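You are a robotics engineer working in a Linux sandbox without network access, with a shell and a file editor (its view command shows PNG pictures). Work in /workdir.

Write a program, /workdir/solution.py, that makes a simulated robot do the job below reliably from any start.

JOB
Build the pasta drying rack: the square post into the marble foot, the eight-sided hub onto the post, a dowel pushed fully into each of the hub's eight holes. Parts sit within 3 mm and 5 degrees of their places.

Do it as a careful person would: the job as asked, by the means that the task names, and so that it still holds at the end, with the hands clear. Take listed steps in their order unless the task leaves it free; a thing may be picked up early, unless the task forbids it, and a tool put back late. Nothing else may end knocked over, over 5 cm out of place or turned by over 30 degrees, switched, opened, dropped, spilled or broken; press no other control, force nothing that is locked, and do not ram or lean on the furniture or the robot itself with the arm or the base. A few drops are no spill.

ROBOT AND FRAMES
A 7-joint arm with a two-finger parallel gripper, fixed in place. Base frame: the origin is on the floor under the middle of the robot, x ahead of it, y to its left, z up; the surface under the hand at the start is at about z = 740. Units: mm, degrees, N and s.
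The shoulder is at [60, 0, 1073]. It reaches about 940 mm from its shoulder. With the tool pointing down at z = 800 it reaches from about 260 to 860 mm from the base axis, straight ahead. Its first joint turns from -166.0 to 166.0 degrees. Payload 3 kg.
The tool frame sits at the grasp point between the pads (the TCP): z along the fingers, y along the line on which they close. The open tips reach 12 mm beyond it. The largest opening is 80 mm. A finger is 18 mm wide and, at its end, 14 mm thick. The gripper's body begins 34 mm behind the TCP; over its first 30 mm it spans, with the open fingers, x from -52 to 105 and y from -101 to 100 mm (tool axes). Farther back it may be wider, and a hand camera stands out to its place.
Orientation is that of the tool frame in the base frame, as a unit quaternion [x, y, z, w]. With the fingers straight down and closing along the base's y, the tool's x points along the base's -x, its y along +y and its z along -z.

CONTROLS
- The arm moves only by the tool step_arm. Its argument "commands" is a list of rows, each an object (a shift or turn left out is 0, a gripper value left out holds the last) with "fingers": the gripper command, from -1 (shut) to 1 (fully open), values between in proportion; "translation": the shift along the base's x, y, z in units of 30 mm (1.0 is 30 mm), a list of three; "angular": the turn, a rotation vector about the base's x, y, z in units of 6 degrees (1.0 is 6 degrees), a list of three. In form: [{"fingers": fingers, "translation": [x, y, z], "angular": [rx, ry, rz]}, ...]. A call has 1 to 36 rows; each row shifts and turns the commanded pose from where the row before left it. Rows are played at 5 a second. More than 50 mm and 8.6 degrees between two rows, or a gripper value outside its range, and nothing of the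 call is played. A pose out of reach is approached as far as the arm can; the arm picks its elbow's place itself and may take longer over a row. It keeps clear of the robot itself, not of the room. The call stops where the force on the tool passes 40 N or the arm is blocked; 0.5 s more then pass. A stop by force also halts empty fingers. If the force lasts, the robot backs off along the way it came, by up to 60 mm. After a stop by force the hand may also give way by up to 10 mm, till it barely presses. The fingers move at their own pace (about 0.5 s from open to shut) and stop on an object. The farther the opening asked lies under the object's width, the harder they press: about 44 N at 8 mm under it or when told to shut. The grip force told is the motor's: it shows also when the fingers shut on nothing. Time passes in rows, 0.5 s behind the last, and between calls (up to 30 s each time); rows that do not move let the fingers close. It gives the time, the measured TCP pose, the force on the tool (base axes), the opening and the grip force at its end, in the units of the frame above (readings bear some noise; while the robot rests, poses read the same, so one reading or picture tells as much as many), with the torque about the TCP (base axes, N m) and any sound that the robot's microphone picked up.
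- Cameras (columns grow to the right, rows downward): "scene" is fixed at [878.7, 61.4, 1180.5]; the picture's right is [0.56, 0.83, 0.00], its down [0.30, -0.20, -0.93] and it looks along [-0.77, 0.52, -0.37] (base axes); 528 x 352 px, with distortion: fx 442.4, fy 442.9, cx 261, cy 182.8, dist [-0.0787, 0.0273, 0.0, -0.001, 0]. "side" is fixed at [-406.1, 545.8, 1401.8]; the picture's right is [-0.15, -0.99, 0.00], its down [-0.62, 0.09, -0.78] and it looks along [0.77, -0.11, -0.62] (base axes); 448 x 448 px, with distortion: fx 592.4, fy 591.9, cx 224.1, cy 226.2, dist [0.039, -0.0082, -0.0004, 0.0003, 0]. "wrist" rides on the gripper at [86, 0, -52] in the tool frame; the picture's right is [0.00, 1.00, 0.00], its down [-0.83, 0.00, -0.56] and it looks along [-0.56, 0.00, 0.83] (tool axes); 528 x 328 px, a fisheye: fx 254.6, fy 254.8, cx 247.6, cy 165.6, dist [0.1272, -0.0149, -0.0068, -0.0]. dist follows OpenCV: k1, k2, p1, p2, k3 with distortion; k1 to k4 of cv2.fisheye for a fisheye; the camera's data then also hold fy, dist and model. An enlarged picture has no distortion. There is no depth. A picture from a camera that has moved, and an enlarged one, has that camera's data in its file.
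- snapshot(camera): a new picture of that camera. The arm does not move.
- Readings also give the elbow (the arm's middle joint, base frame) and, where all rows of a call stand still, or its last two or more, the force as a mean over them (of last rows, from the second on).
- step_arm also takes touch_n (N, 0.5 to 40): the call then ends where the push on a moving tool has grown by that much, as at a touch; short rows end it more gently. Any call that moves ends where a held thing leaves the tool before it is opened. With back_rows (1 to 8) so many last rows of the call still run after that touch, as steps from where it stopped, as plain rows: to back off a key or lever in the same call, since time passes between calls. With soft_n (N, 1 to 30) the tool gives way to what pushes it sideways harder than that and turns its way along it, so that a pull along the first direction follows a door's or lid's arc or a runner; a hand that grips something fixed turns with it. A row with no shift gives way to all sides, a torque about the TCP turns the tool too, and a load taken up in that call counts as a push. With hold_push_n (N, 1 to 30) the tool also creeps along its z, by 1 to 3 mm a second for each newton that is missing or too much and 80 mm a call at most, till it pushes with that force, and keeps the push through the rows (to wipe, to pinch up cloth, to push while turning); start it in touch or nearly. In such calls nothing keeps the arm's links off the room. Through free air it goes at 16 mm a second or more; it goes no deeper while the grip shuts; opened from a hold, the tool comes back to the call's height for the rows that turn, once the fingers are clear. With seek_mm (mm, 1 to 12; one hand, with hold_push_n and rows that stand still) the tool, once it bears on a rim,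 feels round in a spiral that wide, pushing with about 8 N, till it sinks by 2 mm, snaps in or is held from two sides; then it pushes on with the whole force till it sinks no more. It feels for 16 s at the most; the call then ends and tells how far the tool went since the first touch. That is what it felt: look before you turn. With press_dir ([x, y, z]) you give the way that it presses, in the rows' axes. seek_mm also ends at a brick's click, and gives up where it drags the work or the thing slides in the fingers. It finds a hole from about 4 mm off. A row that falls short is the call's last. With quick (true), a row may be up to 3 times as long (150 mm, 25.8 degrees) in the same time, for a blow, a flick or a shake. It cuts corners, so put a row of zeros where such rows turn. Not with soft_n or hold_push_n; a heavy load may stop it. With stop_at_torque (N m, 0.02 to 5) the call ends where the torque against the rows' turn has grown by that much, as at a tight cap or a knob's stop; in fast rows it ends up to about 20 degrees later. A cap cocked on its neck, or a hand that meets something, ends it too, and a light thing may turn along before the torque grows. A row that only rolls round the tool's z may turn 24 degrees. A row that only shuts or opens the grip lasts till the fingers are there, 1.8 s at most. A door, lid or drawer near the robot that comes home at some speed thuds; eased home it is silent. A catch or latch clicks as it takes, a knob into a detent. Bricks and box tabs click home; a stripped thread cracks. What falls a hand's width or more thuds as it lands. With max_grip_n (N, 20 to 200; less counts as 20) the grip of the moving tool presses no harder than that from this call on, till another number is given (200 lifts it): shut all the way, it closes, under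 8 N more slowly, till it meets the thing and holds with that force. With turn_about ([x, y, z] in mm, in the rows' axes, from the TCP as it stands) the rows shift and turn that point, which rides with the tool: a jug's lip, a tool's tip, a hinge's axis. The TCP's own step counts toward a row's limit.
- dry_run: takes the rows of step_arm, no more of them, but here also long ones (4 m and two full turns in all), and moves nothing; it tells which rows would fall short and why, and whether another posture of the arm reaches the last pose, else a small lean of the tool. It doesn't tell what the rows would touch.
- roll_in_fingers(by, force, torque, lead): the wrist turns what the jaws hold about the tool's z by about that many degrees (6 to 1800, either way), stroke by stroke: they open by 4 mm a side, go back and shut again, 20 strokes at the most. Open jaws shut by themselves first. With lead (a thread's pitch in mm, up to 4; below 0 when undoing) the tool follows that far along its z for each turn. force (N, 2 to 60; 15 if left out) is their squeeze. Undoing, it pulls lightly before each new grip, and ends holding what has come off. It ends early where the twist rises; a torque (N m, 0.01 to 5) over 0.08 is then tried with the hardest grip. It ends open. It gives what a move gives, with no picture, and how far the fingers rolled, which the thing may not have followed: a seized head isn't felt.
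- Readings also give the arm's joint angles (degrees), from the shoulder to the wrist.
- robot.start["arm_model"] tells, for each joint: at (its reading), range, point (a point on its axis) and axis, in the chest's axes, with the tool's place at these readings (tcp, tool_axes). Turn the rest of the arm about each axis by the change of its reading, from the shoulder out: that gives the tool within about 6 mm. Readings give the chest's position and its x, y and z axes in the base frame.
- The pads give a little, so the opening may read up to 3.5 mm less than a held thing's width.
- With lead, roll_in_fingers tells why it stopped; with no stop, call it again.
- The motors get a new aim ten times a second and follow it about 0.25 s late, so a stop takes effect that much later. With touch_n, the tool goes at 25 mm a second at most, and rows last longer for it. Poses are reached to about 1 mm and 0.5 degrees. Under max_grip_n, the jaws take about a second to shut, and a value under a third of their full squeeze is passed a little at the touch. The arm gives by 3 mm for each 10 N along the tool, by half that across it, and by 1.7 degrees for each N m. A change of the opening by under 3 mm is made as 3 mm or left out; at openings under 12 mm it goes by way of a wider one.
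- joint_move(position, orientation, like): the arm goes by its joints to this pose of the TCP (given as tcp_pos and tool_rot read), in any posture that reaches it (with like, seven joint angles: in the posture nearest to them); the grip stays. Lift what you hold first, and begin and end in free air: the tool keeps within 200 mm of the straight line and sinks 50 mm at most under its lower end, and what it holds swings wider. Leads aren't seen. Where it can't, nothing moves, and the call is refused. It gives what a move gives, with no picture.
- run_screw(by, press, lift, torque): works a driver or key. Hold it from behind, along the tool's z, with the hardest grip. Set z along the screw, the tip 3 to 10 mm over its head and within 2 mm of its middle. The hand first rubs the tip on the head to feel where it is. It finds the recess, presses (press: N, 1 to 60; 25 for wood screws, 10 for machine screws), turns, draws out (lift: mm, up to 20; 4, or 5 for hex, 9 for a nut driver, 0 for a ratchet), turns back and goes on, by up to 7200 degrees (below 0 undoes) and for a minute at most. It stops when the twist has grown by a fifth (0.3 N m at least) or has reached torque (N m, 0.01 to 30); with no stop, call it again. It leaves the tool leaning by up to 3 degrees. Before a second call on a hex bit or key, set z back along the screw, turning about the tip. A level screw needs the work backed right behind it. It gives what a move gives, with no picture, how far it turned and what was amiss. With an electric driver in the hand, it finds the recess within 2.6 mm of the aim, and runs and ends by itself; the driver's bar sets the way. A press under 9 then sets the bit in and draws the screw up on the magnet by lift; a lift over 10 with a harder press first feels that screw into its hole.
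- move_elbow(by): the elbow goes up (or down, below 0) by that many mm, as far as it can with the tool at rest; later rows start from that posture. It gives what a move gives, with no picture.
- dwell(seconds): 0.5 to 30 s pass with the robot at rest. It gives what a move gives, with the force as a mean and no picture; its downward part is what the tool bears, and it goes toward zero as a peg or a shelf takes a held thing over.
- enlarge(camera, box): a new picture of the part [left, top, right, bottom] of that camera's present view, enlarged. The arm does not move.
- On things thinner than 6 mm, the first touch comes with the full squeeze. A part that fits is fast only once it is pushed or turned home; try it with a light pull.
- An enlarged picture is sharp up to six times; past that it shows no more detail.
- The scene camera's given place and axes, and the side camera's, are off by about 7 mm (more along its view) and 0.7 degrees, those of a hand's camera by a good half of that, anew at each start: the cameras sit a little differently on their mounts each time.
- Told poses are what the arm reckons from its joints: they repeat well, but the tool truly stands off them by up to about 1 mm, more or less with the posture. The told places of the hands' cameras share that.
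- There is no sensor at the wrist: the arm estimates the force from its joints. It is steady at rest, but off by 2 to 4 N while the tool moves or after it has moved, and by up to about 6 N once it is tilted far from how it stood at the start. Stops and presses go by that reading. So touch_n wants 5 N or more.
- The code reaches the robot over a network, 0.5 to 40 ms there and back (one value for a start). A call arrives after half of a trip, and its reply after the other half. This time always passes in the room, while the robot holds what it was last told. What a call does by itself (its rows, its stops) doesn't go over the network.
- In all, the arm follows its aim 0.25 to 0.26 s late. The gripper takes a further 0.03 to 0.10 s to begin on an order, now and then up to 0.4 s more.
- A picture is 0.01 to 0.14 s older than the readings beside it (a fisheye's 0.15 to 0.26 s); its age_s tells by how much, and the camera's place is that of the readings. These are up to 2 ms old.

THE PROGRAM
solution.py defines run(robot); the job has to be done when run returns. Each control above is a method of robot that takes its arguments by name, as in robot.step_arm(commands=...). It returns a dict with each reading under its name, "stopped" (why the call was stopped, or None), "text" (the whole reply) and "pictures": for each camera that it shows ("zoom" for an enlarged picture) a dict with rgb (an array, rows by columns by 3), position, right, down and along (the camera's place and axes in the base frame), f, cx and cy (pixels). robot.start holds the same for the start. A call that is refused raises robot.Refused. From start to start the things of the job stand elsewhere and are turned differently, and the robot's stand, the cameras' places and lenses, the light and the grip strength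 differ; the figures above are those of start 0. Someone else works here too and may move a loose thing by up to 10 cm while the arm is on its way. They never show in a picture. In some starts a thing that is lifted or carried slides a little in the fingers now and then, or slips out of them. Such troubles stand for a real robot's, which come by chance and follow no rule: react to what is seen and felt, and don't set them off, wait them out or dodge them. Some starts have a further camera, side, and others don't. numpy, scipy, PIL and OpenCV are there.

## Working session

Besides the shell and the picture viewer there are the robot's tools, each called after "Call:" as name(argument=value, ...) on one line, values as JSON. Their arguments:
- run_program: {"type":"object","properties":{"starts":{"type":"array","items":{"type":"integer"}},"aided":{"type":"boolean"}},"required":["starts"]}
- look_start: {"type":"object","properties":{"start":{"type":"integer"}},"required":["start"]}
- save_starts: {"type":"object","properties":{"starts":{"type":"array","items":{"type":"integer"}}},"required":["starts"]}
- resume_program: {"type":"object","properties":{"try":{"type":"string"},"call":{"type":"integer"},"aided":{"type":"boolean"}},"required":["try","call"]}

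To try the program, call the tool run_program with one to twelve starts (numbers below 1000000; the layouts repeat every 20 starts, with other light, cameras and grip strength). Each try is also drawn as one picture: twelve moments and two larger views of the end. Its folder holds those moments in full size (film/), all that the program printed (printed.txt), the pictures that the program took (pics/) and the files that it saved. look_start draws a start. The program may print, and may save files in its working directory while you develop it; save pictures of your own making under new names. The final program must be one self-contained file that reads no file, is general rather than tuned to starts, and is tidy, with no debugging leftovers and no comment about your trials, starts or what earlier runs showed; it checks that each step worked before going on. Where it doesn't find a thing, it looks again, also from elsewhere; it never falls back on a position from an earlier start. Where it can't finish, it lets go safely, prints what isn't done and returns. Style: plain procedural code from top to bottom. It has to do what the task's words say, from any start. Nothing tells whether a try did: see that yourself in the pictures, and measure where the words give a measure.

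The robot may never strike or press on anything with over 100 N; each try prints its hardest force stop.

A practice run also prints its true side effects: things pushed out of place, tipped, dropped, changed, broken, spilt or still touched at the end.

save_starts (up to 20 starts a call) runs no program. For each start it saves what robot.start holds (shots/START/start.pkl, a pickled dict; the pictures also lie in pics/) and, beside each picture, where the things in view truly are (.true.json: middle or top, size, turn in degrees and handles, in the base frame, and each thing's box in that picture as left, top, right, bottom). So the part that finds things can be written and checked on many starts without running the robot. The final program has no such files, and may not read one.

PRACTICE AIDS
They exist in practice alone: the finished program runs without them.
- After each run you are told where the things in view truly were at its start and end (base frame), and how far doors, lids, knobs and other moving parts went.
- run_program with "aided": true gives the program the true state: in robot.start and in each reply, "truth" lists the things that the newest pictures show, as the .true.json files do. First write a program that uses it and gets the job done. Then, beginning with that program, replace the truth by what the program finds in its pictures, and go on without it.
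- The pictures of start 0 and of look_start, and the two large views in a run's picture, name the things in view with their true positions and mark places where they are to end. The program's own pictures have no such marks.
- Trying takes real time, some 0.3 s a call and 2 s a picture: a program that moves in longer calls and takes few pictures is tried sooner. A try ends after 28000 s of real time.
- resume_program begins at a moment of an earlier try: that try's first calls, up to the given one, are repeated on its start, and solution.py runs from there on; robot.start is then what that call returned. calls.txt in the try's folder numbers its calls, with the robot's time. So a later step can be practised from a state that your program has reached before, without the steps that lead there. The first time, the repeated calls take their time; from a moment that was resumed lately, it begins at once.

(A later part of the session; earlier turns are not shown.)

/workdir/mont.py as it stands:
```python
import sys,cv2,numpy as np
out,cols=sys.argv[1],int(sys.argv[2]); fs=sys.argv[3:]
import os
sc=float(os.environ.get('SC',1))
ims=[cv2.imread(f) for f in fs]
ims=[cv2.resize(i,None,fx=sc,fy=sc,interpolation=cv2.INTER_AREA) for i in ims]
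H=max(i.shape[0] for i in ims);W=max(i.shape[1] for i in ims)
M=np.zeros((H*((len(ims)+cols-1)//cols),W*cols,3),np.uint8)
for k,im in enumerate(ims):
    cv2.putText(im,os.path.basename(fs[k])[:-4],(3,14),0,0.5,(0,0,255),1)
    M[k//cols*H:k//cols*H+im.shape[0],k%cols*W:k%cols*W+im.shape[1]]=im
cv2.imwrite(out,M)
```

Call:
resume_program(try="015_start0", call=43, aided=true)

```text
start 0: the program ran to its end; ended at 1208 s after 773 calls; force stops 0; side effects: none; picture: runs/017_start0/film.png
truly, at the start (base frame, mm): marble foot middle [235.0, 616.0, 767.0], turned -130.0 degrees; square post middle [430.0, 653.0, 752.0], turned -49.0 degrees; eight-sided hub middle [97.0, 537.0, 779.0], turned 43.0 degrees; dowel middle [259.0, 375.0, 758.0], turned 38.0 degrees; dowel middle [286.0, 395.0, 758.0], turned 38.0 degrees; dowel middle [313.0, 416.0, 758.0], turned 38.0 degrees; dowel middle [340.0, 437.0, 758.0], turned 38.0 degrees; dowel middle [367.0, 458.0, 758.0], turned 38.0 degrees; dowel middle [394.0, 479.0, 758.0], turned 38.0 degrees; dowel middle [421.0, 499.0, 758.0], turned 38.0 degrees; dowel middle [448.0, 520.0, 758.0], turned 38.0 degrees; dowel rest middle [354.0, 448.0, 749.0], turned -52.0 degrees; whey pan middle [474.0, 290.0, 751.0], turned 45.0 degrees
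truly, at the end (base frame, mm): marble foot middle [298.0, 629.0, 767.0], turned -129.0 degrees; square post middle [298.0, 629.0, 866.0], turned 141.0 degrees; eight-sided hub middle [298.0, 629.0, 997.0], turned 51.0 degrees; dowel middle [309.0, 531.0, 996.0], turned 28.0 degrees; dowel middle [237.0, 552.0, 995.0], turned -24.0 degrees; dowel middle [375.0, 567.0, 995.0], turned 66.0 degrees; dowel middle [396.0, 639.0, 996.0], turned 114.0 degrees; dowel middle [201.0, 618.0, 995.0], turned -69.0 degrees; dowel middle [359.0, 706.0, 995.0], turned 158.0 degrees; dowel middle [287.0, 726.0, 995.0], turned -160.0 degrees; dowel middle [222.0, 690.0, 995.0], turned -114.0 degrees
truly, parts that move: brown mailer right inner wall turns from 90 (shut) to 0 (open) degrees: 0 at the start, 0 to 0 on the way, 0 at the end; brown mailer right wall top turns from 90 (shut) to 0 (open) degrees: 0 at the start, 0 to 0 on the way, 0 at the end; brown mailer right back ear turns from 90 (shut) to 0 (open) degrees: 0 at the start, 0 to 0 on the way, 0 at the end; brown mailer right outer wall turns from 90 (shut) to 0 (open) degrees: -0 at the start, -0 to -0 on the way, -0 at the end; brown mailer right lid wing turns from 90 (shut) to 0 (open) degrees: 0 at the start, 0 to 0 on the way, 0 at the end; brown mailer right front ear turns from 90 (shut) to 0 (open) degrees: -0 at the start, -0 to -0 on the way, -0 at the end
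Trouble: the hand met something on its way to the post.
Trouble: there is no clear way.
Trouble: there is no clear way.
Trouble: there is no clear way.
Trouble: the hand didn't get where it should (None).
Not done: 1 dowels may not be fully in.
```

View /workdir/runs/017_start0/film.png

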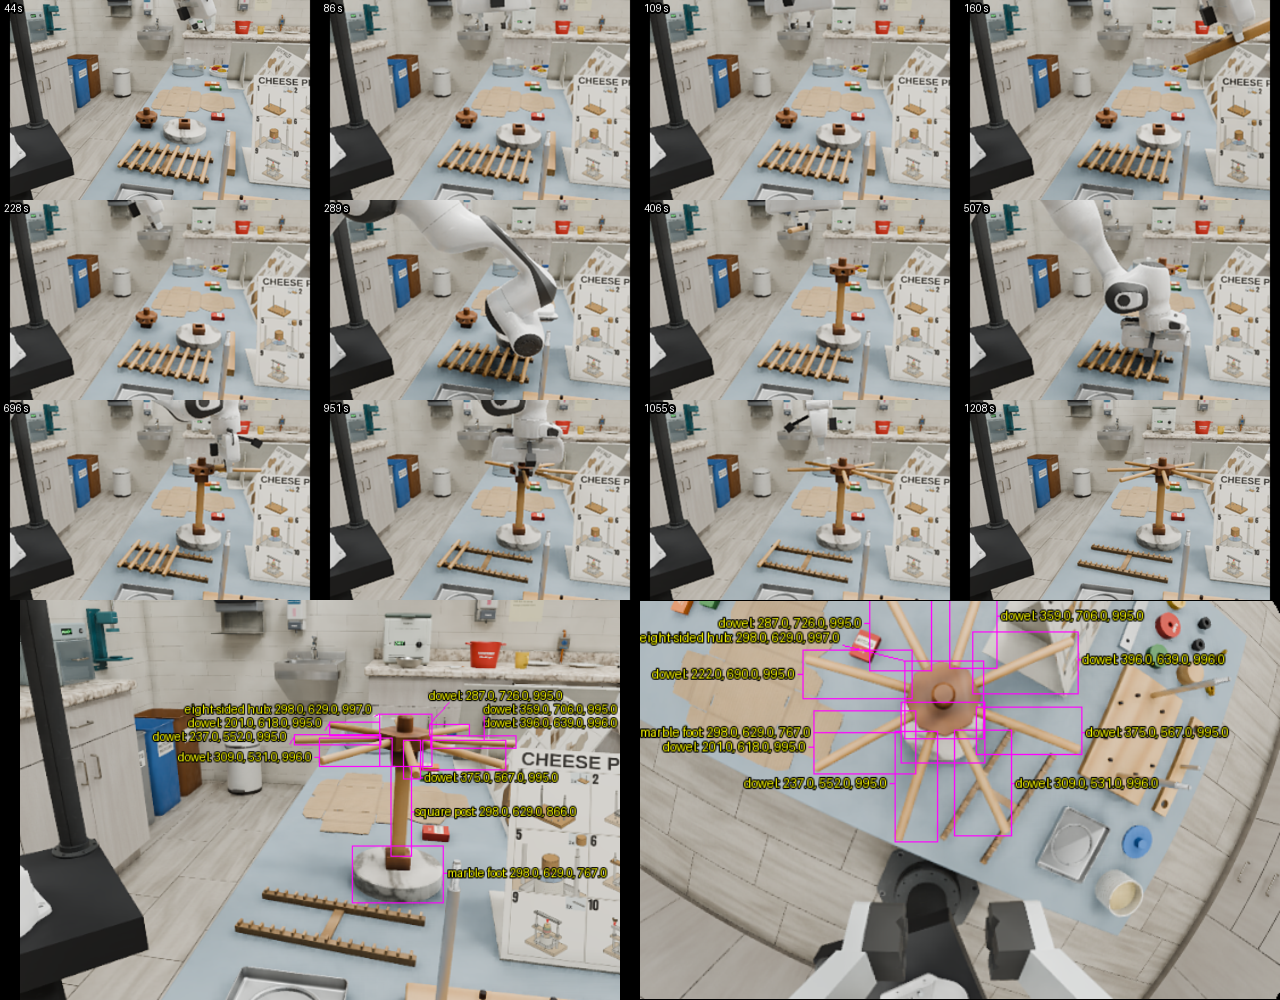

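```bash
cd /workdir; grep -v "locate dowel" runs/017_start0/log.txt | cut -c1-260 | head -120
```

```text
[43 0s] == pick_post cpu 0
[43 0s]   plan grip [401.3 684.1 759.4] z[0.041, 0.033, -0.999] x129.5 held [-45.   0.   9.] z[-1.0, 0.0, 0.0] x180.0 q [ 76.  42. -11.  95.   9.  41. 112.] merit 6
[46 62s]    jump [ 206.  523. 1140.] like [ 75.  -4.  -0. 114.  -2.  68.  98.] got [ 64.  -4.  11. 114.  -1.  68.  98.]
[51 72s]   close_in [430.  651.1 751.4] z[-0.636, 0.772, -0.001] x-142.9 moved [-0.2  1.5  1. ] q 0.89 d001 d002 TRUE  post [430.0, 653.0, 752.0] yaw -49.0 tilt 90
[55 78s]    STOPPED step_arm {'touch_n': 8} stopped in row 9: the force on the tool changed by as much as was asked; the commanded pose now lies on the row's line, as far along as the tool got F [0.9, -0.3, -0.8] tcp [400.0, 684.5, 766.7]
[56 80s] !! TROUBLE the hand met something on its way to the post ['<module>', 'run', 'run', 'build', 'pick_post', 'grasp']
[56 80s] == survey cpu 8
[59 93s]    jump [ 209.  526. 1140.] like [  74.  -14.   -0.  132.   -0.   37. -180.] got [  76.  -14.   -1.  132.   -0.   37. -180.]
[62 96s]   locate foot [298.3 625.4 737.5] z[-0.009, 0.002, 1.0] x51.1 moved [ 0.6 -0.3  2.3] q 0.91 d003 TRUE  foot [298.0, 628.0, 767.0] yaw -129.0 tilt 0
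[65 98s]   locate post None  q 0.67 d004 TRUE  post [430.0, 653.0, 752.0] yaw -49.0 tilt 90
[66 98s]   locate post None  q 0.39 d005 TRUE  rest [354.0, 448.0, 749.0] yaw -52.0 tilt 0
[67 98s]   locate post None  q 0.41 d006 TRUE dowel [448.0, 520.0, 758.0] yaw 38.0 tilt 90
[68 98s]   locate post None  q 0.31 d007 TRUE dowel [259.0, 375.0, 758.0] yaw 38.0 tilt 90
[69 98s]   locate post None  q 0.28 d008 TRUE dowel [421.0, 499.0, 758.0] yaw 38.0 tilt 90
[70 98s]   locate post [429.7 650.6 752.1] z[-0.641, 0.768, -0.003] x-144.2 moved [-0.3 -0.5  0.7] q 0.72 d009 TRUE  post [430.0, 653.0, 752.0] yaw -49.0 tilt 90
[72 98s]   locate hub [ 95.5 535.3 738.6] z[-0.007, -0.003, 1.0] x-2.4 moved [ 0.1 -0.3 -0.2] q 0.93 d010 TRUE d hub [97.0, 537.0, 779.0] yaw 43.0 tilt 0
[86 98s] == pick_post cpu 11
[86 98s]   plan grip [429.  650.1 761.1] z[0.082, 0.065, -0.995] x-50.2 held [0. 0. 9.] z[-1.0, 0.0, 0.0] x180.0 q [ 64.  37.  -1. 104.  -3.  34. -64.] merit 21
[89 109s]    jump [ 249.  500. 1140.] like [ 70.  -7.   0. 118.  -4.  64. -58.] got [ 63.  -8.   7. 118.  -2.  64. -59.]
[94 119s]   close_in [427.8 655.1 750.8] z[-0.636, 0.772, 0.001] x-139.4 moved [-1.9  4.5 -1.3] q 0.95 d024 d025 TRUE  post [430.0, 653.0, 752.0] yaw -49.0 tilt 90
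[94 119s]   plan grip [426.4 653.9 762.7] z[0.12, 0.1, -0.988] x-50.5 held [ 0.  0. 12.] z[-1.0, 0.0, 0.0] x180.0 q [ 66.  36.  -2. 106.  -5.  30. -61.] merit 21
[99 128s]   close_in [429.1 653.1 751.4] z[-0.636, 0.772, 0.001] x-139.7 moved [ 1.3 -2.   0.6] q 0.94 d026 d027 TRUE  post [430.0, 653.0, 752.0] yaw -49.0 tilt 90
[104 135s]   grasped post miss [-0.59  0.05 -0.05] [-0.13  0.02  0.29] op 23.6 F [ 0.51 -0.75 -0.22] q [ 61.  56.  -0.  82.  -6.  33. -64.]
[107 138s]   in hand post tip [-119.6     0.65   10.08] change [-0.01  0.65 -1.86] turn [ 0.08 -0.01 -0.02] op 23.6 q 1.00 d028 d029
[109 143s] == stand_post cpu 14
[109 143s] !! TROUBLE there is no clear way ['<module>', 'run', 'run', 'build', 'stand_post', 'look_at_socket', 'travel']
[109 143s] == survey cpu 15
[111 148s]    jump [ 265.  539. 1140.] like [  69.   -9.   -0.  127.   -0.   37. -180.] got [  72.   -9.   -3.  127.   -0.   37. -179.]
[114 152s]   locate foot None  q 0.40 d030 TRUE e box [208.0, 824.0, 749.0] yaw -45.0 tilt 0
[115 152s]   locate foot None  q 0.33 d031 TRUE dowel [448.0, 520.0, 758.0] yaw 38.0 tilt 90
[116 152s]   locate foot None  q 0.19 d032 TRUE d hub [97.0, 537.0, 779.0] yaw 43.0 tilt 0
[117 152s]   locate foot None  q 0.00 d033 TRUE  foot [298.0, 628.0, 767.0] yaw -129.0 tilt 0
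[119 157s]    jump [ 422.  450. 1140.] like [  51.   -9.   -0.  127.   -0.   37. -180.] got [  52.   -9.   -0.  127.   -0.   37. -179.]
[122 160s]   locate foot [295.2 627.3 737.2] z[0.003, -0.003, 1.0] x51.0 moved [ 0.8 -1.6  1. ] q 0.93 d034 TRUE  foot [298.0, 628.0, 767.0] yaw -129.0 tilt 0
[124 165s]    jump [ 242.  487. 1140.] like [  69.  -19.   -0.  137.   -0.   37. -180.] got [  69.  -19.    0.  137.    0.   37. -180.]
[127 169s]   locate hub [ 95.9 536.  739.8] z[-0.003, 0.0, 1.0] x-2.1 moved [ 0.8 -0.8  0.9] q 0.93 d035 TRUE d hub [97.0, 537.0, 779.0] yaw 43.0 tilt 0
[127 169s] == stand_post cpu 16
[127 169s] !! TROUBLE there is no clear way ['<module>', 'run', 'run', 'build', 'stand_post', 'look_at_socket', 'travel']
[127 169s] == survey cpu 17
[130 171s]   locate foot None  q 0.39 d036 TRUE e box [208.0, 824.0, 749.0] yaw -45.0 tilt 0
[131 171s]   locate foot None  q 0.34 d037 TRUE dowel [448.0, 520.0, 758.0] yaw 38.0 tilt 90
[132 171s]   locate foot None  q 0.00 d038 TRUE  foot [298.0, 628.0, 767.0] yaw -129.0 tilt 0
[134 176s]    jump [ 420.  452. 1140.] like [  51.   -9.   -0.  127.   -0.   37. -180.] got [  52.   -9.   -0.  127.    0.   37. -180.]
[137 180s]   locate foot [295.  627.3 737.1] z[0.003, -0.001, 1.0] x51.0 moved [ 0.8 -1.   0.8] q 0.92 d039 TRUE  foot [298.0, 628.0, 767.0] yaw -129.0 tilt 0
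[139 184s]    jump [ 242.  487. 1140.] like [  69.  -19.   -0.  137.   -0.   37. -180.] got [  70.  -19.   -0.  137.    0.   37. -180.]
[142 187s]   locate hub [ 95.5 535.9 739.6] z[-0.003, 0.002, 1.0] x-2.2 moved [ 1.1 -0.7  1.4] q 0.94 d040 TRUE d hub [97.0, 537.0, 779.0] yaw 43.0 tilt 0
[142 187s] == stand_post cpu 18
[142 187s] !! TROUBLE there is no clear way ['<module>', 'run', 'run', 'build', 'stand_post', 'look_at_socket', 'travel']
[142 187s] == let_go cpu 19
[144 194s]    jump [ 329.  478. 1140.] like [ 62.  -7.   0. 119.  -4.  59. -66.] got [ 54.  -8.   7. 120.  -3.  59. -67.]
[151 212s] == survey cpu 19
[153 216s]    jump [ 262.  541. 1140.] like [  69.   -9.   -0.  127.   -0.   37. -180.] got [  73.   -9.   -3.  127.   -1.   37. -179.]
[156 219s]   locate foot [297.6 625.4 737. ] z[-0.005, 0.002, 1.0] x51.1 moved [ 0.8 -0.9  1. ] q 0.88 d041 TRUE  foot [298.0, 628.0, 767.0] yaw -129.0 tilt 0
[159 221s]   locate post [428.9 649.3 751.9] z[-0.639, 0.769, -0.002] x-144.4 moved [-1.4 -0.1  0.3] q 0.70 d042 TRUE  post [429.0, 651.0, 752.0] yaw -141.0 tilt 90
[161 221s]   locate hub [ 95.5 535.7 739.1] z[-0.008, -0.004, 1.0] x-2.2 moved [-0.  -0.2 -0.5] q 0.83 d043 TRUE d hub [97.0, 537.0, 779.0] yaw 43.0 tilt 0
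[175 221s] == pick_post cpu 22
[175 221s]   plan grip [437.8 637.1 760.9] z[0.082, 0.065, -0.995] x-50.3 held [-15.   0.   9.] z[-1.0, 0.0, 0.0] x180.0 q [ 63.  36.  -1. 106.  -3.  33. -65.] merit 21
[178 232s]    jump [ 264.  492. 1140.] like [ 68.  -8.   0. 119.  -3.  64. -60.] got [ 64.  -8.   4. 119.  -2.  64. -61.]
[183 242s]   close_in [430.6 649.3 750.9] z[-0.635, 0.773, 0.001] x-139.2 moved [ 1.6  0.1 -1. ] q 0.96 d057 d058 TRUE  post [429.0, 651.0, 752.0] yaw -141.0 tilt 90
[188 249s]   grasped post miss [-0.58  0.02 -0.09] [ 0.03  0.05 -0.  ] op 23.6 F [-0.11 -0.96  0.82] q [ 59.  56.   0.  81.  -4.  37. -67.]
[191 252s]   in hand post tip [-134.62    0.35    6.85] change [-0.01  0.35 -2.24] turn [ 0.04  0.02 -0.01] op 23.6 q 1.00 d059 d060
[193 257s] == stand_post cpu 23
[195 263s]    jump [ 334.  483. 1140.] like [ 37.  11.  -0. 117.  81. 101.  51.] got [ 41.  11.  -4. 117.  82. 101.  51.]
[198 268s]   locate foot [295.1 626.4 737.2] z[-0.004, 0.002, 1.0] x51.1 moved [-2.6  1.   0.2] q 0.77 d061 TRUE  foot [298.0, 628.0, 767.0] yaw -129.0 tilt 0
[202 272s]   in hand post tip [-134.76   -1.21    6.97] change [-0.14 -1.57  0.12] turn [-0.18 -0.12  0.08] op 23.6 q 0.97 d062 d063
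[207 278s]    STOPPED step_arm {'touch_n': 8} stopped in row 3: the force on the tool changed by as much as was asked; the commanded pose now lies on the row's line, as far along as the tool got F [-1.4, -2.9, -0.3] tcp [300.9, 623.0, 931.3]
[208 289s]    STOPPED step_arm {'hold_push_n': 15, 'press_dir': [0, 0, -1], 'seek_mm': 5} stopped in row 5: it sank and bears again, or is held from two sides; the commanded pose is now the measured one F [-1.1, -3.2, -1.2] tcp [303.2, 623.7, 881.8]
[208 289s]   pressed (15, 1) {'seek_mm': 5} [303.2 623.7 881.8] [-0.54 -4.12  5.12]
[209 293s]   pressed (15, 3) {} [303.5 623.8 881.8] [-2.16 -8.09 13.81]
[209 293s]   seat left 3.8 F [-2.16 -8.09 13.81]
[213 298s]   locate foot with the post [298.3 626.4 740.6] z[-0.003, 0.004, 1.0] x51.3 moved [3.2 0.  3.4] q 0.82 d064 TRUE  foot [298.0, 628.0, 767.0] yaw -129.0 tilt 0
[213 298s] == pick_hub cpu 24
[217 306s]    jump [  93.  511. 1140.] like [ 86. -18.   0. 133.  -0.  47.   0.] got [ 84. -18.   2. 133.   1.  47.  -1.]
[220 310s]   locate hub [ 97.2 535.9 739.2] z[0.002, 0.004, 1.0] x-2.2 moved [1.7 0.2 0.1] q 0.90 d065 TRUE d hub [97.0, 537.0, 779.0] yaw 43.0 tilt 0
[225 319s]   grasped hub miss [ 0.22  0.19 -0.16] [-0.07  0.61 -0.03] op 26.0 F [ 0.6  -0.94  0.19] q [ 83.  25.   2. 140.  -3.  -2.   1.]
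[227 321s]   in hand hub tip [21.68  0.02 64.73] change [ 0.04 -0.11 -0.62] turn [ 0.24  0.16 -0.16] op 26.0 q 0.74 d066
[227 321s]   collar [np.float64(0.6), np.float64(0.08)] d067
[227 321s] == mount_hub cpu 24
[230 326s]    jump [ 192.  503. 1140.] like [ 74. -16.   0. 131.   9.  48. -26.] got [ 74. -16.  -0. 131.   8.  48. -26.]
[234 331s]   post top [298.13 626.69 986.11] [298.3 626.3 866.1] z[0.002, -0.003, -1.0] x50.0 q 0.63 d068 d069 TRUE  post [298.0, 628.0, 866.0] yaw 142.0 tilt 0
[236 333s]   in hand hub tip [21.48  0.19 65.25] change [-0.2   0.17  0.51] turn [-0.26 -0.06  0.06] op 26.0 q 0.77 d070
[242 345s]   pressed (15, 3) {} [ 298.7  627.2 1026.2] [-1.38 -1.83 13.17]
[242 345s]   seat left -0.6 F [-1.38 -1.83 13.17]
[245 351s] !! TROUBLE the hand didn't get where it should (None) ['<module>', 'run', 'run', 'build', 'mount_hub', 'move']
[245 351s] == survey cpu 24
[247 357s]    jump [ 258.  522. 1289.] like [  69.  -15.   -0.  111.   -0.   59. -180.] got [  68.  -14.    1.  111.    0.   59. -180.]
[250 360s]   locate hub [297.2 626.4 956.7] z[-0.001, -0.0, 1.0] x4.7 moved [ 0.9 -0.5  1.6] q 0.93 d071 TRUE d hub [298.0, 628.0, 997.0] yaw 50.0 tilt 0
[251 360s]    spoke [ 416.6  633.1 1000.4] z[0.998, 0.046, 0.045] x-177.8 0.15 q 0.15 d072 TRUE d hub [298.0, 628.0, 997.0] yaw 50.0 tilt 0
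[252 360s]    spoke [ 378.9  718.1 1000.5] z[0.676, 0.735, 0.044] x-133.3 0.11 q 0.11 d073 TRUE d hub [298.0, 628.0, 997.0] yaw 50.0 tilt 0
[253 360s]    spoke [ 286.4  745.9 1000.2] z[-0.093, 0.995, 0.044] x-86.3 0.15 q 0.15 d074 TRUE d hub [298.0, 628.0, 997.0] yaw 50.0 tilt 0
[254 360s]    spoke [ 208.2  707.9 1000.2] z[-0.727, 0.685, 0.043] x-45.3 0.10 q 0.10 d075 TRUE d hub [298.0, 628.0, 997.0] yaw 50.0 tilt 0
[255 360s]    spoke [ 176.4  621.4 1000.1] z[-0.999, -0.022, 0.042] x1.3 0.00 q 0.00 d076 TRUE d hub [298.0, 628.0, 997.0] yaw 50.0 tilt 0
[256 360s]    spoke [231.9 541.5 999.6] z[-0.586, -0.809, 0.043] x54.8 0.07 q 0.07 d077 TRUE d hub [298.0, 628.0, 997.0] yaw 50.0 tilt 0
[257 360s]    spoke [307.7 537.9 998.9] z[0.141, -0.989, 0.044] x99.7 0.19 q 0.19 d078 TRUE d hub [298.0, 628.0, 997.0] yaw 50.0 tilt 0
[258 360s]    spoke [367.3 564.2 999.2] z[0.732, -0.679, 0.044] x138.8 0.23 q 0.29 d079 TRUE d hub [298.0, 628.0, 997.0] yaw 50.0 tilt 0
[258 360s]   holes {}
[273 369s]    jump [ 385.  405. 1140.] like [  51.  -19.   -0.  137.   -0.   37. -180.] got [  52.  -19.   -0.  137.   -0.   37. -180.]
[279 373s] == pick_dowel cpu 28
[279 373s]   plan grip [430.1 538.9 763.5] z[0.141, -0.071, -0.987] x-53.1 held [25.7  0.   9.6] z[0.99, 0.0, 0.139] x0.0 q [ 64.  26.  -4. 121. -13.  33. -56.] merit 20
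[282 381s]    jump [ 350.  385. 1140.] like [ 56. -14.   0. 125. -10.  69. -68.] got [ 55. -15.   1. 125.  -9.  68. -68.]
[287 391s]   close_in [448.2 518.4 757.6] z[-0.609, 0.793, 0.001] x-52.7 moved [1.4 0.5 0. ] q 0.91 d095 d096 TRUE dowel [448.0, 520.0, 758.0] yaw 38.0 tilt 90
[292 399s]   grasped dowel miss [0.36 0.59 0.01] [-0.15 -0.13  0.  ] op 10.6 F [0.79 0.06 0.39] q [ 54.  45.   2. 101. -18.  35. -56.]
[295 406s] == insert_dowel 3 cpu 29
[297 411s]    jump [ 229.  492. 1140.] like [ 69.  -9.  -0. 119.   8.  67.  84.] got [ 70.  -9.  -1. 119.   8.  67.  85.]
[299 413s]   locate hub [298.1 626.8 957.4] z[0.004, 0.002, 1.0] x4.9 moved [0.9 0.3 0.6] q 0.92 d097 TRUE d hub [298.0, 628.0, 997.0] yaw 50.0 tilt 0
[303 419s]   in hand dowel tip [-53.19  -1.04  -2.03] change [ 0.03 -1.04 -0.33] turn [-0.02 -0.2   0.11] op 10.6 q 0.92 d098 d099
[312 432s]   PUSH hole 3 dir 71 from [ 0.2 -0.4  2.4] f0 -0.6 -0:0.5 2:0.7 4:2.6 5:6.8 -> 4.5 q [ 72.  29.   3.  89.   7.  59. 111.]
[316 438s]   locate hub [298.2 627.1 957.2] z[0.005, 0.001, 1.0] x6.0 moved [ 0.1  0.3 -0.2] q 0.88 d100 TRUE d hub [299.0, 628.0, 997.0] yaw 51.0 tilt 0
[320 444s]   in hand dowel tip [-53.2   -1.15  -2.22] change [-0.01 -0.11 -0.19] turn [-0.04 -0.13  0.29] op 10.6 q 0.96 d101 d102
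[337 467s]   PUSH hole 3 dir 72 from [0.6 0.4 2.2] f0 -0.9 0:0.5 2:0.2 4:2.9 8:-0.1 10:0.3 14:0.3 16:0.3 18:0.7 21:1.1 23:1.0 24:4.5 25:6.1 -> 25.4 q [ 70.  28.   3.  91.   8.  59. 107.]
[340 472s] == inspect_rack {3} cpu 29
[342 482s]    jump [ 258.  523. 1289.] like [  69.  -14.   -0.  111.   -0.   59. -180.] got [  69.  -15.    0.  111.   -0.   58. -180.]
[344 485s]   locate hub [297.5 626.4 956.9] z[-0.006, 0.002, 1.0] x6.0 moved [-0.7 -0.7 -0.2] q 0.93 d103 TRUE d hub [298.0, 628.0, 997.0] yaw 51.0 tilt 0
[345 485s]    spoke [225.4 686.9 998.7] z[-0.757, 0.652, 0.038] x-43.4 0.88 q 0.88 d104 TRUE dowel [222.0, 690.0, 995.0] yaw -111.0 tilt 92
[345 485s]   holes {3: np.float64(26.0)}
[345 485s] == pick_dowel cpu 30
[345 485s]   plan grip [403.5 517.5 763.4] z[0.059, 0.038, -0.998] x-52.5 held [26.  0.  6.] z[1.0, 0.0, 0.0] x-180.0 q [ 61.  21.  -1. 131.  -3.  24. -65.] merit 21
[348 492s]    jump [ 319.  453. 1140.] like [ 61.  -9.   0. 119.  -2.  66. -66.] got [ 56.  -9.   4. 119.  -1.  66. -66.]
[353 501s]   close_in [420.9 498.  757.4] z[-0.608, 0.794, 0.001] x-53.7 moved [ 1.2  0.8 -0.2] q 0.89 d105 d106 TRUE dowel [421.0, 499.0, 758.0] yaw 38.0 tilt 90
[358 509s]   grasped dowel miss [0.1  0.54 0.19] [ 0.16 -0.07  0.03] op 10.6 F [ 0.73 -1.3   0.7 ] q [ 55.  40.   1. 112.  -5.  25. -67.]
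```

```bash
cd /workdir; ls runs/017_start0/pics | wc -l; ls runs/017_start0/pics | sed 's/.*_//' | sort | uniq -c; awk '{print $4}' runs/017_start0/calls.txt | sort | uniq -c; ls -l --time-style=full-iso runs/017_start0/*.pkl | awk '{print $7,$9}' | cut -c1-8,19-| head -60
```

```text
418
     17 wrist.json
     17 wrist.png
    192 zoom.json
    192 zoom.png
    215 enlarge
     44 joint_move
     21 snapshot
    536 step_arm
09:54:07 runs/017_start0/state_0043_pick_post.pkl
09:55:13 runs/017_start0/state_0056_survey.pkl
09:56:11 runs/017_start0/state_0086_pick_post.pkl
09:57:40 runs/017_start0/state_0109_stand_post.pkl
09:57:40 runs/017_start0/state_0109_survey.pkl
09:59:09 runs/017_start0/state_0127_stand_post.pkl
09:59:09 runs/017_start0/state_0127_survey.pkl
10:00:07 runs/017_start0/state_0142_let_go.pkl
10:00:07 runs/017_start0/state_0142_stand_post.pkl
10:00:55 runs/017_start0/state_0151_survey.pkl
10:01:31 runs/017_start0/state_0175_pick_post.pkl
10:02:40 runs/017_start0/state_0193_stand_post.pkl
10:04:54 runs/017_start0/state_0213_pick_hub.pkl
10:05:34 runs/017_start0/state_0227_mount_hub.pkl
10:06:56 runs/017_start0/state_0245_survey.pkl
10:07:58 runs/017_start0/state_0279_pick_dowel.pkl
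10:08:54 runs/017_start0/state_0295_insert_dowel.pkl
10:11:31 runs/017_start0/state_0340_inspect_rack.pkl
10:11:50 runs/017_start0/state_0345_pick_dowel.pkl
10:12:27 runs/017_start0/state_0361_insert_dowel.pkl
10:15:43 runs/017_start0/state_0440_inspect_rack.pkl
10:15:51 runs/017_start0/state_0445_pick_dowel.pkl
10:16:24 runs/017_start0/state_0461_insert_dowel.pkl
10:17:36 runs/017_start0/state_0489_inspect_rack.pkl
10:17:43 runs/017_start0/state_0494_pick_dowel.pkl
10:18:15 runs/017_start0/state_0510_insert_dowel.pkl
10:20:35 runs/017_start0/state_0540_inspect_rack.pkl
10:20:56 runs/017_start0/state_0545_pick_dowel.pkl
10:21:51 runs/017_start0/state_0561_insert_dowel.pkl
10:23:03 runs/017_start0/state_0589_inspect_rack.pkl
10:23:11 runs/017_start0/state_0594_pick_dowel.pkl
10:24:00 runs/017_start0/state_0610_insert_dowel.pkl
10:26:31 runs/017_start0/state_0638_inspect_rack.pkl
10:26:48 runs/017_start0/state_0643_pick_dowel.pkl
10:27:49 runs/017_start0/state_0659_insert_dowel.pkl
10:29:57 runs/017_start0/state_0702_inspect_rack.pkl
10:30:08 runs/017_start0/state_0707_pick_dowel.pkl
10:30:43 runs/017_start0/state_0723_insert_dowel.pkl
10:31:59 runs/017_start0/state_0751_inspect_rack.pkl
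10:32:07 runs/017_start0/state_0756_inspect_rack.pkl
10:32:14 runs/017_start0/state_0765_push_home.pkl
10:32:39 runs/017_start0/state_0777_inspect_rack.pkl
10:32:52 runs/017_start0/state_0789_push_home.pkl
10:33:22 runs/017_start0/state_0803_inspect_rack.pkl
10:33:36 runs/017_start0/state_0815_let_go.pkl
```

```bash
cd /workdir; grep -v "locate dowel" runs/017_start0/log.txt | cut -c1-250 | tail -n +121 | grep -v "jump\|plan grip\|== "
```

```text
[365 522s]   locate hub [298.5 626.4 957.4] z[-0.002, 0.002, 1.0] x5.9 moved [1.  0.1 0.4] q 0.85 d107 TRUE d hub [298.0, 628.0, 997.0] yaw 51.0 tilt 0
[369 528s]   in hand dowel tip [-53.67  -1.15   5.2 ] change [-0.05 -1.15 -1.04] turn [ 0.   -0.36  0.1 ] op 10.8 q 0.96 d108 d109
[378 541s]   PUSH hole 2 dir 27 from [ 0.1 -0.2  2.6] f0 -0.9 0:0.4 2:1.1 4:2.2 6:7.1 -> 5.5 q [  70.   42.    3.   67.   -2.   71. -203.]
[382 547s]   locate hub [298.4 626.6 957.1] z[0.001, -0.0, 1.0] x5.9 moved [-0.1  0.1 -0.3] q 0.88 d110 TRUE d hub [298.0, 628.0, 997.0] yaw 51.0 tilt 0
[386 553s]   in hand dowel tip [-53.66  -1.26   4.2 ] change [ 0.   -0.11 -0.99] turn [ 0.   -0.53 -0.03] op 10.8 q 0.97 d111 d112
[395 566s]   PUSH hole 2 dir 27 from [0.8 0.3 2.4] f0 -1.0 -0:0.8 2:1.3 4:3.0 5:7.5 -> 5.5 q [  70.   41.    3.   68.   -1.   70. -203.]
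[399 572s]   locate hub [298.6 626.8 957.2] z[0.002, -0.0, 1.0] x5.9 moved [0.2 0.3 0.1] q 0.87 d113 TRUE d hub [298.0, 628.0, 997.0] yaw 51.0 tilt 0
[403 578s]   in hand dowel tip [-53.7   -0.87   4.35] change [-0.04  0.39  0.15] turn [-0.   -0.13  0.03] op 10.8 q 0.96 d114 d115
[411 589s]   PUSH hole 2 dir 27 from [-1.8 -0.1  1.3] f0 -0.5 1:0.2 2:2.8 4:6.8 -> 3.8 q [  70.   41.    3.   68.   -1.   70. -203.]
[415 595s]   locate hub [298.2 626.9 957.2] z[-0.001, 0.002, 1.0] x6.0 moved [-0.4  0.1 -0. ] q 0.89 d116 TRUE d hub [298.0, 628.0, 997.0] yaw 51.0 tilt 0
[419 601s]   in hand dowel tip [-53.69  -1.07   4.31] change [ 0.01 -0.2  -0.04] turn [-0.   -0.17  0.06] op 10.8 q 0.96 d117 d118
[437 626s]   PUSH hole 2 dir 27 from [ 3.1 -0.1  2.3] f0 -0.5 -0:-0.0 2:0.2 4:0.1 7:0.5 9:0.2 12:0.4 15:0.9 17:-0.1 19:-0.9 21:-0.3 24:-0.4 25:3.3 27:5.8 -> 26.8 q [  69.   36.    3.   76.   -2.   66. -204.]
[444 638s]   locate hub [296.4 627.2 957.7] z[-0.019, 0.015, 1.0] x6.1 moved [-1.8  0.3  0.4] q 0.95 d119 TRUE d hub [296.0, 629.0, 997.0] yaw 51.0 tilt 1
[445 638s]    spoke [286.1 724.2 998.5] z[-0.09, 0.996, 0.027] x-117.9 0.85 q 0.85 d120 TRUE dowel [285.0, 727.0, 994.0] yaw -150.0 tilt 93
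[445 638s]   holes {3: np.float64(26.0), 2: np.float64(23.1)}
[453 654s]   close_in [394.  476.8 757.9] z[-0.608, 0.794, 0.0] x-52.5 moved [0.2 1.9 0.3] q 0.92 d121 d122 TRUE dowel [394.0, 479.0, 758.0] yaw 38.0 tilt 90
[458 662s]   grasped dowel miss [-0.23 -0.61  0.62] [ 0.04 -0.06 -0.05] op 10.4 F [ 0.93 -0.88  0.49] q [ 58.  37.  -0. 116. -19.  27. -52.]
[465 675s]   locate hub [297.  627.9 957.4] z[-0.022, 0.017, 1.0] x6.1 moved [ 0.6  0.7 -0.3] q 0.94 d123 TRUE d hub [296.0, 629.0, 997.0] yaw 51.0 tilt 1
[469 681s]   in hand dowel tip [-53.79  -0.72  -1.24] change [ 0.12 -0.72 -0.32] turn [-0.03 -0.26  0.22] op 10.4 q 0.98 d124 d125
[486 706s]   PUSH hole 1 dir -18 from [-0.2  0.1  1.9] f0 1.1 0:0.3 3:-0.5 4:2.9 7:0.1 9:0.2 12:0.1 14:1.9 17:0.5 19:0.4 22:0.3 23:2.4 25:6.5 -> 24.5 q [  66.   33.    3.   83.   -6.   57. -160.]
[493 718s]   locate hub [297.2 628.5 958.2] z[-0.009, 0.029, 1.0] x6.1 moved [0.2 0.6 0.7] q 0.97 d126 TRUE d hub [298.0, 631.0, 997.0] yaw 51.0 tilt 2
[494 718s]    spoke [371.6 723.6 999.6] z[0.618, 0.786, 0.027] x-171.2 0.80 q 0.80 d127 TRUE dowel [359.0, 708.0, 994.0] yaw 171.0 tilt 93
[494 718s]   holes {3: np.float64(26.0), 2: np.float64(23.1), 1: np.float64(-0.1)}
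[502 734s]   close_in [363.9 458.5 757.2] z[-0.607, 0.794, 0.001] x-52.7 moved [-1.2  1.7 -0.4] q 0.93 d128 d129 TRUE dowel [366.0, 457.0, 758.0] yaw 38.0 tilt 90
[507 742s]   grasped dowel miss [ 0.13  0.32 -0.14] [-0.04  0.01 -0.35] op 10.6 F [ 0.38 -0.32  0.03] q [ 55.  33.   4. 127.  16.  14. -84.]
[514 756s]   locate hub [297.5 628.4 958. ] z[-0.002, 0.027, 1.0] x6.1 moved [ 0.3 -0.  -0.2] q 0.88 d130 TRUE d hub [298.0, 631.0, 997.0] yaw 51.0 tilt 2
[518 762s]   in hand dowel tip [-53.48  -0.71  12.21] change [-0.15 -0.71 -1.07] turn [ 0.01 -0.35  0.09] op 10.6 q 0.94 d131 d132
[537 787s]   PUSH hole 4 dir 117 from [0.1 0.6 1.9] f0 -1.0 0:1.0 3:0.4 5:0.7 7:0.8 9:3.9 12:1.3 15:1.4 18:1.7 19:1.6 22:1.1 25:0.6 27:1.8 28:4.4 29:7.1 -> 28.8 q [ 73.  20.   4. 102. -11.  57.  76.]
[544 804s]   locate hub [295.9 627.8 957.7] z[-0.01, 0.026, 1.0] x5.8 moved [-1.6 -0.6 -0.3] q 0.94 d133 TRUE d hub [297.0, 630.0, 997.0] yaw 51.0 tilt 2
[545 804s]    spoke [193.6 620.4 999.7] z[-0.996, -0.077, 0.037] x40.7 0.60 q 0.75 d134 TRUE dowel [199.0, 620.0, 995.0] yaw -69.0 tilt 93
[545 804s]   holes {3: np.float64(26.0), 2: np.float64(23.1), 1: np.float64(-0.1), 4: np.float64(17.7)}
[553 820s]   close_in [337.3 437.3 757.3] z[-0.607, 0.794, 0.001] x-52.6 moved [-1.2  1.7 -0.3] q 0.94 d135 d136 TRUE dowel [339.0, 436.0, 758.0] yaw 38.0 tilt 90
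[558 828s]   grasped dowel miss [0.24 0.41 0.29] [-0.17 -0.    0.07] op 10.6 F [ 2.03 -0.75  0.11] q [ 58.  30.   4. 133.  21.  11. -87.]
[563 837s]   locate hub [297.  627.8 957.5] z[-0.011, 0.032, 0.999] x5.9 moved [ 1.1 -0.  -0.1] q 0.92 d137 TRUE d hub [297.0, 630.0, 997.0] yaw 51.0 tilt 2
[567 842s]   in hand dowel tip [-53.32   0.36  13.38] change [-0.02  0.36 -0.24] turn [-0.01 -0.33 -0.06] op 10.6 q 0.97 d138 d139
[586 868s]   PUSH hole 0 dir -63 from [-0.  -0.5  1.8] f0 1.6 0:-0.5 3:-0.7 5:-0.2 6:2.4 10:-1.0 12:-0.1 14:1.2 17:0.5 19:1.3 22:0.9 25:0.9 25:2.2 27:4.7 29:5.7 -> 28.6 q [  63.   35.    1.   76.    5.   74. -124.]
[593 881s]   locate hub [298.1 628.2 958.1] z[-0.006, 0.024, 1.0] x6.1 moved [1.1 0.5 0.6] q 0.90 d140 TRUE d hub [299.0, 631.0, 997.0] yaw 51.0 tilt 1
[594 881s]    spoke [ 391.9  641.2 1000.8] z[0.99, 0.131, 0.047] x160.7 0.91 q 0.91 d141 TRUE dowel [396.0, 641.0, 996.0] yaw 117.0 tilt 92
[594 881s]   holes {3: np.float64(26.0), 2: np.float64(23.1), 1: np.float64(-0.1), 4: np.float64(17.7), 0: np.float64(25.1)}
[602 897s]   close_in [311.8 414.8 757. ] z[-0.607, 0.795, 0.002] x-52.6 moved [ 0.4  0.3 -0.6] q 0.93 d142 d143 TRUE dowel [312.0, 416.0, 758.0] yaw 38.0 tilt 90
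[607 904s]   grasped dowel miss [0.51 0.53 0.26] [ 0.32  0.01 -0.16] op 10.6 F [ 0.33 -1.54  2.53] q [ 59.  28.   5. 139.  27.   7. -91.]
[613 915s]   locate hub [299.1 628.8 958. ] z[-0.008, 0.025, 1.0] x6.0 moved [ 1.   0.5 -0.1] q 0.83 d144 TRUE d hub [299.0, 631.0, 997.0] yaw 51.0 tilt 1
[617 921s]   in hand dowel tip [-53.42   0.41  13.1 ] change [-0.15  0.41 -0.83] turn [ 0.   -0.23  0.03] op 10.6 q 0.97 d145 d146
[635 948s]   PUSH hole 7 dir -108 from [0.5 0.8 2.1] f0 0.9 0:-0.0 2:0.1 5:0.3 7:0.7 10:0.8 12:0.5 14:1.2 16:0.8 19:0.8 21:1.3 23:1.1 24:4.7 25:6.3 -> 25.2 q [ 61.  22.   1.  99.   7.  59. -83.]
[642 961s]   locate hub [297.3 627.  958.1] z[0.007, 0.013, 1.0] x6.1 moved [-1.8 -1.8  0. ] q 0.94 d147 TRUE d hub [298.0, 629.0, 997.0] yaw 51.0 tilt 1
[643 961s]    spoke [ 369.9  571.6 1000.5] z[0.797, -0.602, 0.046] x125.6 0.86 q 0.86 d148 TRUE dowel [375.0, 568.0, 996.0] yaw 67.0 tilt 92
[643 961s]   holes {3: np.float64(26.0), 2: np.float64(23.1), 1: np.float64(-0.1), 4: np.float64(17.7), 0: np.float64(25.1), 7: np.float64(28.5)}
[651 977s]   close_in [285.1 393.4 757. ] z[-0.608, 0.794, 0.002] x-52.6 moved [ 0.7 -0.2 -0.6] q 0.95 d149 d150 TRUE dowel [285.0, 395.0, 758.0] yaw 38.0 tilt 90
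[656 984s]   grasped dowel miss [-0.05  0.53  0.03] [ 0.01 -0.11 -0.05] op 10.6 F [ 0.02 -0.31  0.85] q [ 62.  25.   5. 143.  37.   5. -97.]
[662 996s]   locate hub [297.4 627.  957.7] z[0.01, 0.02, 1.0] x5.9 moved [ 0.2 -0.  -0.4] q 0.90 d151 TRUE d hub [298.0, 629.0, 997.0] yaw 51.0 tilt 1
[666 1002s]   in hand dowel tip [-53.2    0.07  12.26] change [-0.16  0.07 -1.14] turn [ 0.01 -0.23  0.04] op 10.6 q 1.00 d152 d153
[675 1015s]   PUSH hole 5 dir 162 from [0.1 0.3 2.6] f0 0.7 1:-0.4 2:-0.9 5:0.0 5:5.8 -> 5.1 q [ 64.   8.   9. 120.  -6.  46.  25.]
[679 1021s]   locate hub [298.9 628.2 958.1] z[0.015, 0.026, 1.0] x6.0 moved [1.4 1.3 0.5] q 0.92 d154 TRUE d hub [300.0, 630.0, 997.0] yaw 51.0 tilt 1
[683 1027s]   in hand dowel tip [-53.19  -0.37  12.29] change [ 0.01 -0.44  0.03] turn [ 0.01 -0.01  0.06] op 10.6 q 1.00 d155 d156
[699 1051s]   PUSH hole 5 dir 162 from [0.4 0.4 2.2] f0 -0.4 0:0.3 2:-0.5 5:1.3 7:1.6 9:1.4 12:1.5 13:2.5 16:1.7 19:1.7 20:2.2 23:6.2 -> 22.8 q [ 65.  11.   7. 116.  -5.  48.  24.]
[706 1066s]   locate hub [297.2 627.4 957.6] z[0.002, 0.003, 1.0] x6.0 moved [-1.7 -0.8 -0.5] q 0.90 d157 TRUE d hub [298.0, 629.0, 997.0] yaw 51.0 tilt 0
[707 1066s]    spoke [ 235.1  551.8 1000.5] z[-0.634, -0.772, 0.047] x50.9 0.99 q 0.99 d158 TRUE dowel [237.0, 553.0, 996.0] yaw -24.0 tilt 92
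[707 1066s]   holes {3: np.float64(26.0), 2: np.float64(23.1), 1: np.float64(-0.1), 4: np.float64(17.7), 0: np.float64(25.1), 7: np.float64(28.5), 5: np.float64(22.0)}
[715 1082s]   close_in [256.7 375.1 757.2] z[-0.606, 0.796, 0.0] x-51.7 moved [-1.3  3.1 -0.4] q 0.93 d159 d160 TRUE dowel [258.0, 374.0, 758.0] yaw 38.0 tilt 90
[720 1090s]   grasped dowel miss [-0.64  0.26  0.36] [-0.09  0.16  0.17] op 10.6 F [ 0.53  0.38 -0.04] q [ 64.  25.  -3. 154. -17. -13. -50.]
[726 1100s]   locate hub [298.3 627.4 957.1] z[0.006, 0.008, 1.0] x6.0 moved [ 1.1 -0.  -0.5] q 0.90 d161 TRUE d hub [298.0, 629.0, 997.0] yaw 51.0 tilt 0
[730 1106s]   in hand dowel tip [-52.99   0.19  12.71] change [-0.17  0.19 -1.19] turn [ 0.   -0.29  0.02] op 10.6 q 0.95 d162 d163
[748 1130s]   PUSH hole 6 dir -153 from [-0.1 -0.2  2.2] f0 0.4 -0:0.5 3:0.6 5:0.5 7:0.3 9:4.3 12:-0.3 14:0.6 18:1.0 19:0.2 22:0.3 24:1.0 27:1.5 28:5.3 -> 27.8 q [ 63.  12.   3. 115.   5.  47. -33.]
[755 1144s]   locate hub [297.2 627.2 957.6] z[0.0, 0.0, 1.0] x6.0 moved [-1.  -0.2  0.4] q 0.88 d164 TRUE d hub [298.0, 629.0, 997.0] yaw 51.0 tilt 0
[756 1144s]    spoke [ 308.4  529.9 1000.1] z[0.116, -0.992, 0.044] x96.9 0.94 q 0.94 d165 TRUE dowel [309.0, 531.0, 996.0] yaw 28.0 tilt 92
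[756 1144s]   holes {3: np.float64(26.0), 2: np.float64(23.1), 1: np.float64(-0.1), 4: np.float64(17.7), 0: np.float64(25.1), 7: np.float64(28.5), 5: np.float64(22.0), 6: np.float64(21.9)}
[757 1144s]   locate hub [297.2 627.2 957.5] z[-0.0, 0.0, 1.0] x6.0 moved [ 0.  -0.  -0.1] q 0.88 d166 TRUE d hub [298.0, 629.0, 997.0] yaw 51.0 tilt 0
[758 1144s]    spoke [391.6 639.3 999.9] z[0.99, 0.132, 0.044] x-172.3 0.85 q 0.85 d167 TRUE dowel [396.0, 640.0, 996.0] yaw 114.0 tilt 92
[759 1144s]    spoke [ 371.8  721.1 1001. ] z[0.617, 0.786, 0.043] x-128.2 0.85 q 0.85 d168 TRUE dowel [360.0, 705.0, 995.0] yaw 158.0 tilt 92
[760 1144s]    spoke [ 287.7  724.  1000. ] z[-0.089, 0.995, 0.043] x-85.0 0.85 q 0.85 d169 TRUE dowel [287.0, 726.0, 995.0] yaw -159.0 tilt 92
[761 1144s]    spoke [225.7 687.8 999.8] z[-0.755, 0.654, 0.043] x-40.7 0.86 q 0.86 d170 TRUE dowel [222.0, 691.0, 995.0] yaw -114.0 tilt 92
[762 1144s]    spoke [ 200.6  619.4 1000. ] z[-0.996, -0.075, 0.044] x4.3 0.60 q 0.75 d171 TRUE dowel [201.0, 619.0, 995.0] yaw -69.0 tilt 92
[763 1144s]    spoke [ 235.1  551.5 1000. ] z[-0.635, -0.771, 0.044] x50.7 0.99 q 0.99 d172 TRUE dowel [237.0, 552.0, 995.0] yaw -24.0 tilt 92
[764 1144s]    spoke [ 308.4  529.9 1000.1] z[0.116, -0.992, 0.044] x97.0 0.95 q 0.95 d173 TRUE dowel [309.0, 531.0, 996.0] yaw 28.0 tilt 92
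[765 1144s]    spoke [369.8 571.1 999.8] z[0.798, -0.601, 0.044] x142.8 0.90 q 0.90 d174 TRUE dowel [375.0, 568.0, 995.0] yaw 66.0 tilt 92
[765 1144s]   holes {0: np.float64(24.8), 1: np.float64(0.1), 2: np.float64(22.7), 3: np.float64(26.2), 4: np.float64(22.9), 5: np.float64(22.0), 6: np.float64(21.9), 7: np.float64(28.2)}
[772 1156s]   grasped dowel miss [ 0.13 -0.72  0.67] [-0.18 -0.02 -0.03] op 10.4 F [ 1.06 -0.07  0.27] q [  68.   42.   -2.   66.    0.   69. -165.]
[774 1159s]   PUSH hole 1 dir -18 from [-0.   0.6 -0.1] f0 0.6 2:4.2 3:7.2 -> 3.0 q [  68.   41.   -2.   68.    0.   68. -165.]
[781 1172s]   locate hub [297.  626.6 957.3] z[-0.001, 0.0, 1.0] x6.0 moved [-0.2 -0.6 -0.2] q 0.90 d175 TRUE d hub [298.0, 629.0, 997.0] yaw 51.0 tilt 0
[782 1172s]    spoke [391.4 638.7 999.8] z[0.99, 0.131, 0.044] x-172.6 0.84 q 0.84 d176 TRUE dowel [396.0, 639.0, 996.0] yaw 114.0 tilt 92
[783 1172s]    spoke [ 371.4  720.9 1000.8] z[0.614, 0.788, 0.044] x-128.9 0.83 q 0.83 d177 TRUE dowel [359.0, 705.0, 995.0] yaw 157.0 tilt 92
[784 1172s]    spoke [287.6 723.4 999.8] z[-0.088, 0.995, 0.043] x-85.7 0.88 q 0.88 d178 TRUE dowel [287.0, 726.0, 995.0] yaw -159.0 tilt 92
[785 1172s]    spoke [225.5 687.5 999.6] z[-0.755, 0.654, 0.043] x-41.1 0.86 q 0.86 d179 TRUE dowel [222.0, 690.0, 995.0] yaw -114.0 tilt 92
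[786 1172s]    spoke [205.9 619.3 999.5] z[-0.996, -0.074, 0.043] x4.6 0.91 q 0.91 d180 TRUE dowel [200.0, 619.0, 995.0] yaw -69.0 tilt 92
[787 1172s]    spoke [234.5 551.  999.8] z[-0.636, -0.77, 0.044] x50.8 0.98 q 0.98 d181 TRUE dowel [236.0, 552.0, 995.0] yaw -24.0 tilt 92
[788 1172s]    spoke [308.1 529.3 999.9] z[0.115, -0.992, 0.044] x97.6 0.93 q 0.93 d182 TRUE dowel [309.0, 531.0, 996.0] yaw 28.0 tilt 92
[789 1172s]    spoke [369.6 570.7 999.6] z[0.797, -0.602, 0.044] x143.5 0.89 q 0.89 d183 TRUE dowel [375.0, 567.0, 995.0] yaw 66.0 tilt 92
[789 1172s]   holes {0: np.float64(24.7), 1: np.float64(-0.2), 2: np.float64(22.7), 3: np.float64(26.0), 4: np.float64(28.6), 5: np.float64(21.8), 6: np.float64(21.9), 7: np.float64(28.2)}
[798 1189s]   grasped dowel miss [-0.25 -0.03  0.14] [0.19 0.32 0.06] op 10.4 F [0.15 0.11 1.57] q [  65.   42.    3.   67.   -3.   69. -164.]
[800 1192s]   PUSH hole 1 dir -18 from [ 0.  -0.2  0.2] f0 0.2 1:0.6 2:6.4 -> 2.0 q [  65.   41.    3.   68.   -3.   68. -164.]
[807 1205s]   locate hub [297.1 626.9 957.2] z[0.0, 0.001, 1.0] x6.0 moved [ 0.   0.3 -0.1] q 0.88 d184 TRUE d hub [298.0, 629.0, 997.0] yaw 51.0 tilt 0
[808 1205s]    spoke [391.6 638.8 999.6] z[0.991, 0.13, 0.043] x-173.4 0.85 q 0.85 d185 TRUE dowel [396.0, 639.0, 996.0] yaw 114.0 tilt 92
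[809 1205s]    spoke [ 370.8  721.3 1000.6] z[0.608, 0.793, 0.043] x-128.1 0.77 q 0.77 d186 TRUE dowel [359.0, 706.0, 995.0] yaw 158.0 tilt 92
[810 1205s]    spoke [287.7 723.6 999.6] z[-0.087, 0.995, 0.043] x-84.5 0.85 q 0.85 d187 TRUE dowel [287.0, 726.0, 995.0] yaw -160.0 tilt 92
[811 1205s]    spoke [225.6 687.7 999.6] z[-0.754, 0.655, 0.043] x-39.7 0.88 q 0.88 d188 TRUE dowel [222.0, 690.0, 995.0] yaw -114.0 tilt 92
[812 1205s]    spoke [201.9 619.3 999.7] z[-0.996, -0.074, 0.044] x5.3 0.59 q 0.73 d189 TRUE dowel [201.0, 618.0, 995.0] yaw -69.0 tilt 92
[813 1205s]    spoke [234.6 551.3 999.9] z[-0.637, -0.77, 0.045] x50.5 0.99 q 0.99 d190 TRUE dowel [237.0, 552.0, 995.0] yaw -24.0 tilt 92
[814 1205s]    spoke [308.2 529.6 999.9] z[0.115, -0.992, 0.045] x96.4 0.94 q 0.94 d191 TRUE dowel [309.0, 531.0, 996.0] yaw 28.0 tilt 92
[815 1205s]    spoke [369.5 570.9 999.5] z[0.797, -0.603, 0.044] x142.2 0.88 q 0.88 d192 TRUE dowel [375.0, 567.0, 995.0] yaw 66.0 tilt 92
[815 1205s]   holes {0: np.float64(24.7), 1: np.float64(0.2), 2: np.float64(22.8), 3: np.float64(26.1), 4: np.float64(24.4), 5: np.float64(21.9), 6: np.float64(21.9), 7: np.float64(28.3)}
```

```bash
cd /workdir/runs/017_start0; SC=0.6 python3 ../../mont.py ../../tmp/m.jpg 3 d108*.jpg d109*.jpg d131*.jpg d107*.jpg d168*.jpg d171*.jpg d068*.jpg d069*.jpg d066*.jpg; python3 -c "
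import cv2
for n in ('d108_held','d109_held','d168_spoke'): print(cv2.imread(n+'.jpg').shape)"; grep -n "" calls.txt | sed -n 235,250p
```

```text
(528, 528, 3)
(528, 528, 3)
(528, 528, 3)
235:235 332.6 s step_arm
236:236 332.6 s enlarge
237:237 334.4 s step_arm
238:238 335.5 s step_arm
239:239 336.8 s step_arm
240:240 337.9 s step_arm
241:241 341.8 s step_arm
242:242 345.4 s step_arm
243:243 346.5 s step_arm
244:244 348.2 s step_arm
245:245 350.9 s step_arm
246:246 352.9 s step_arm
247:247 357.1 s joint_move
248:248 360.0 s step_arm
249:249 360.1 s snapshot
250:250 360.3 s enlarge
```

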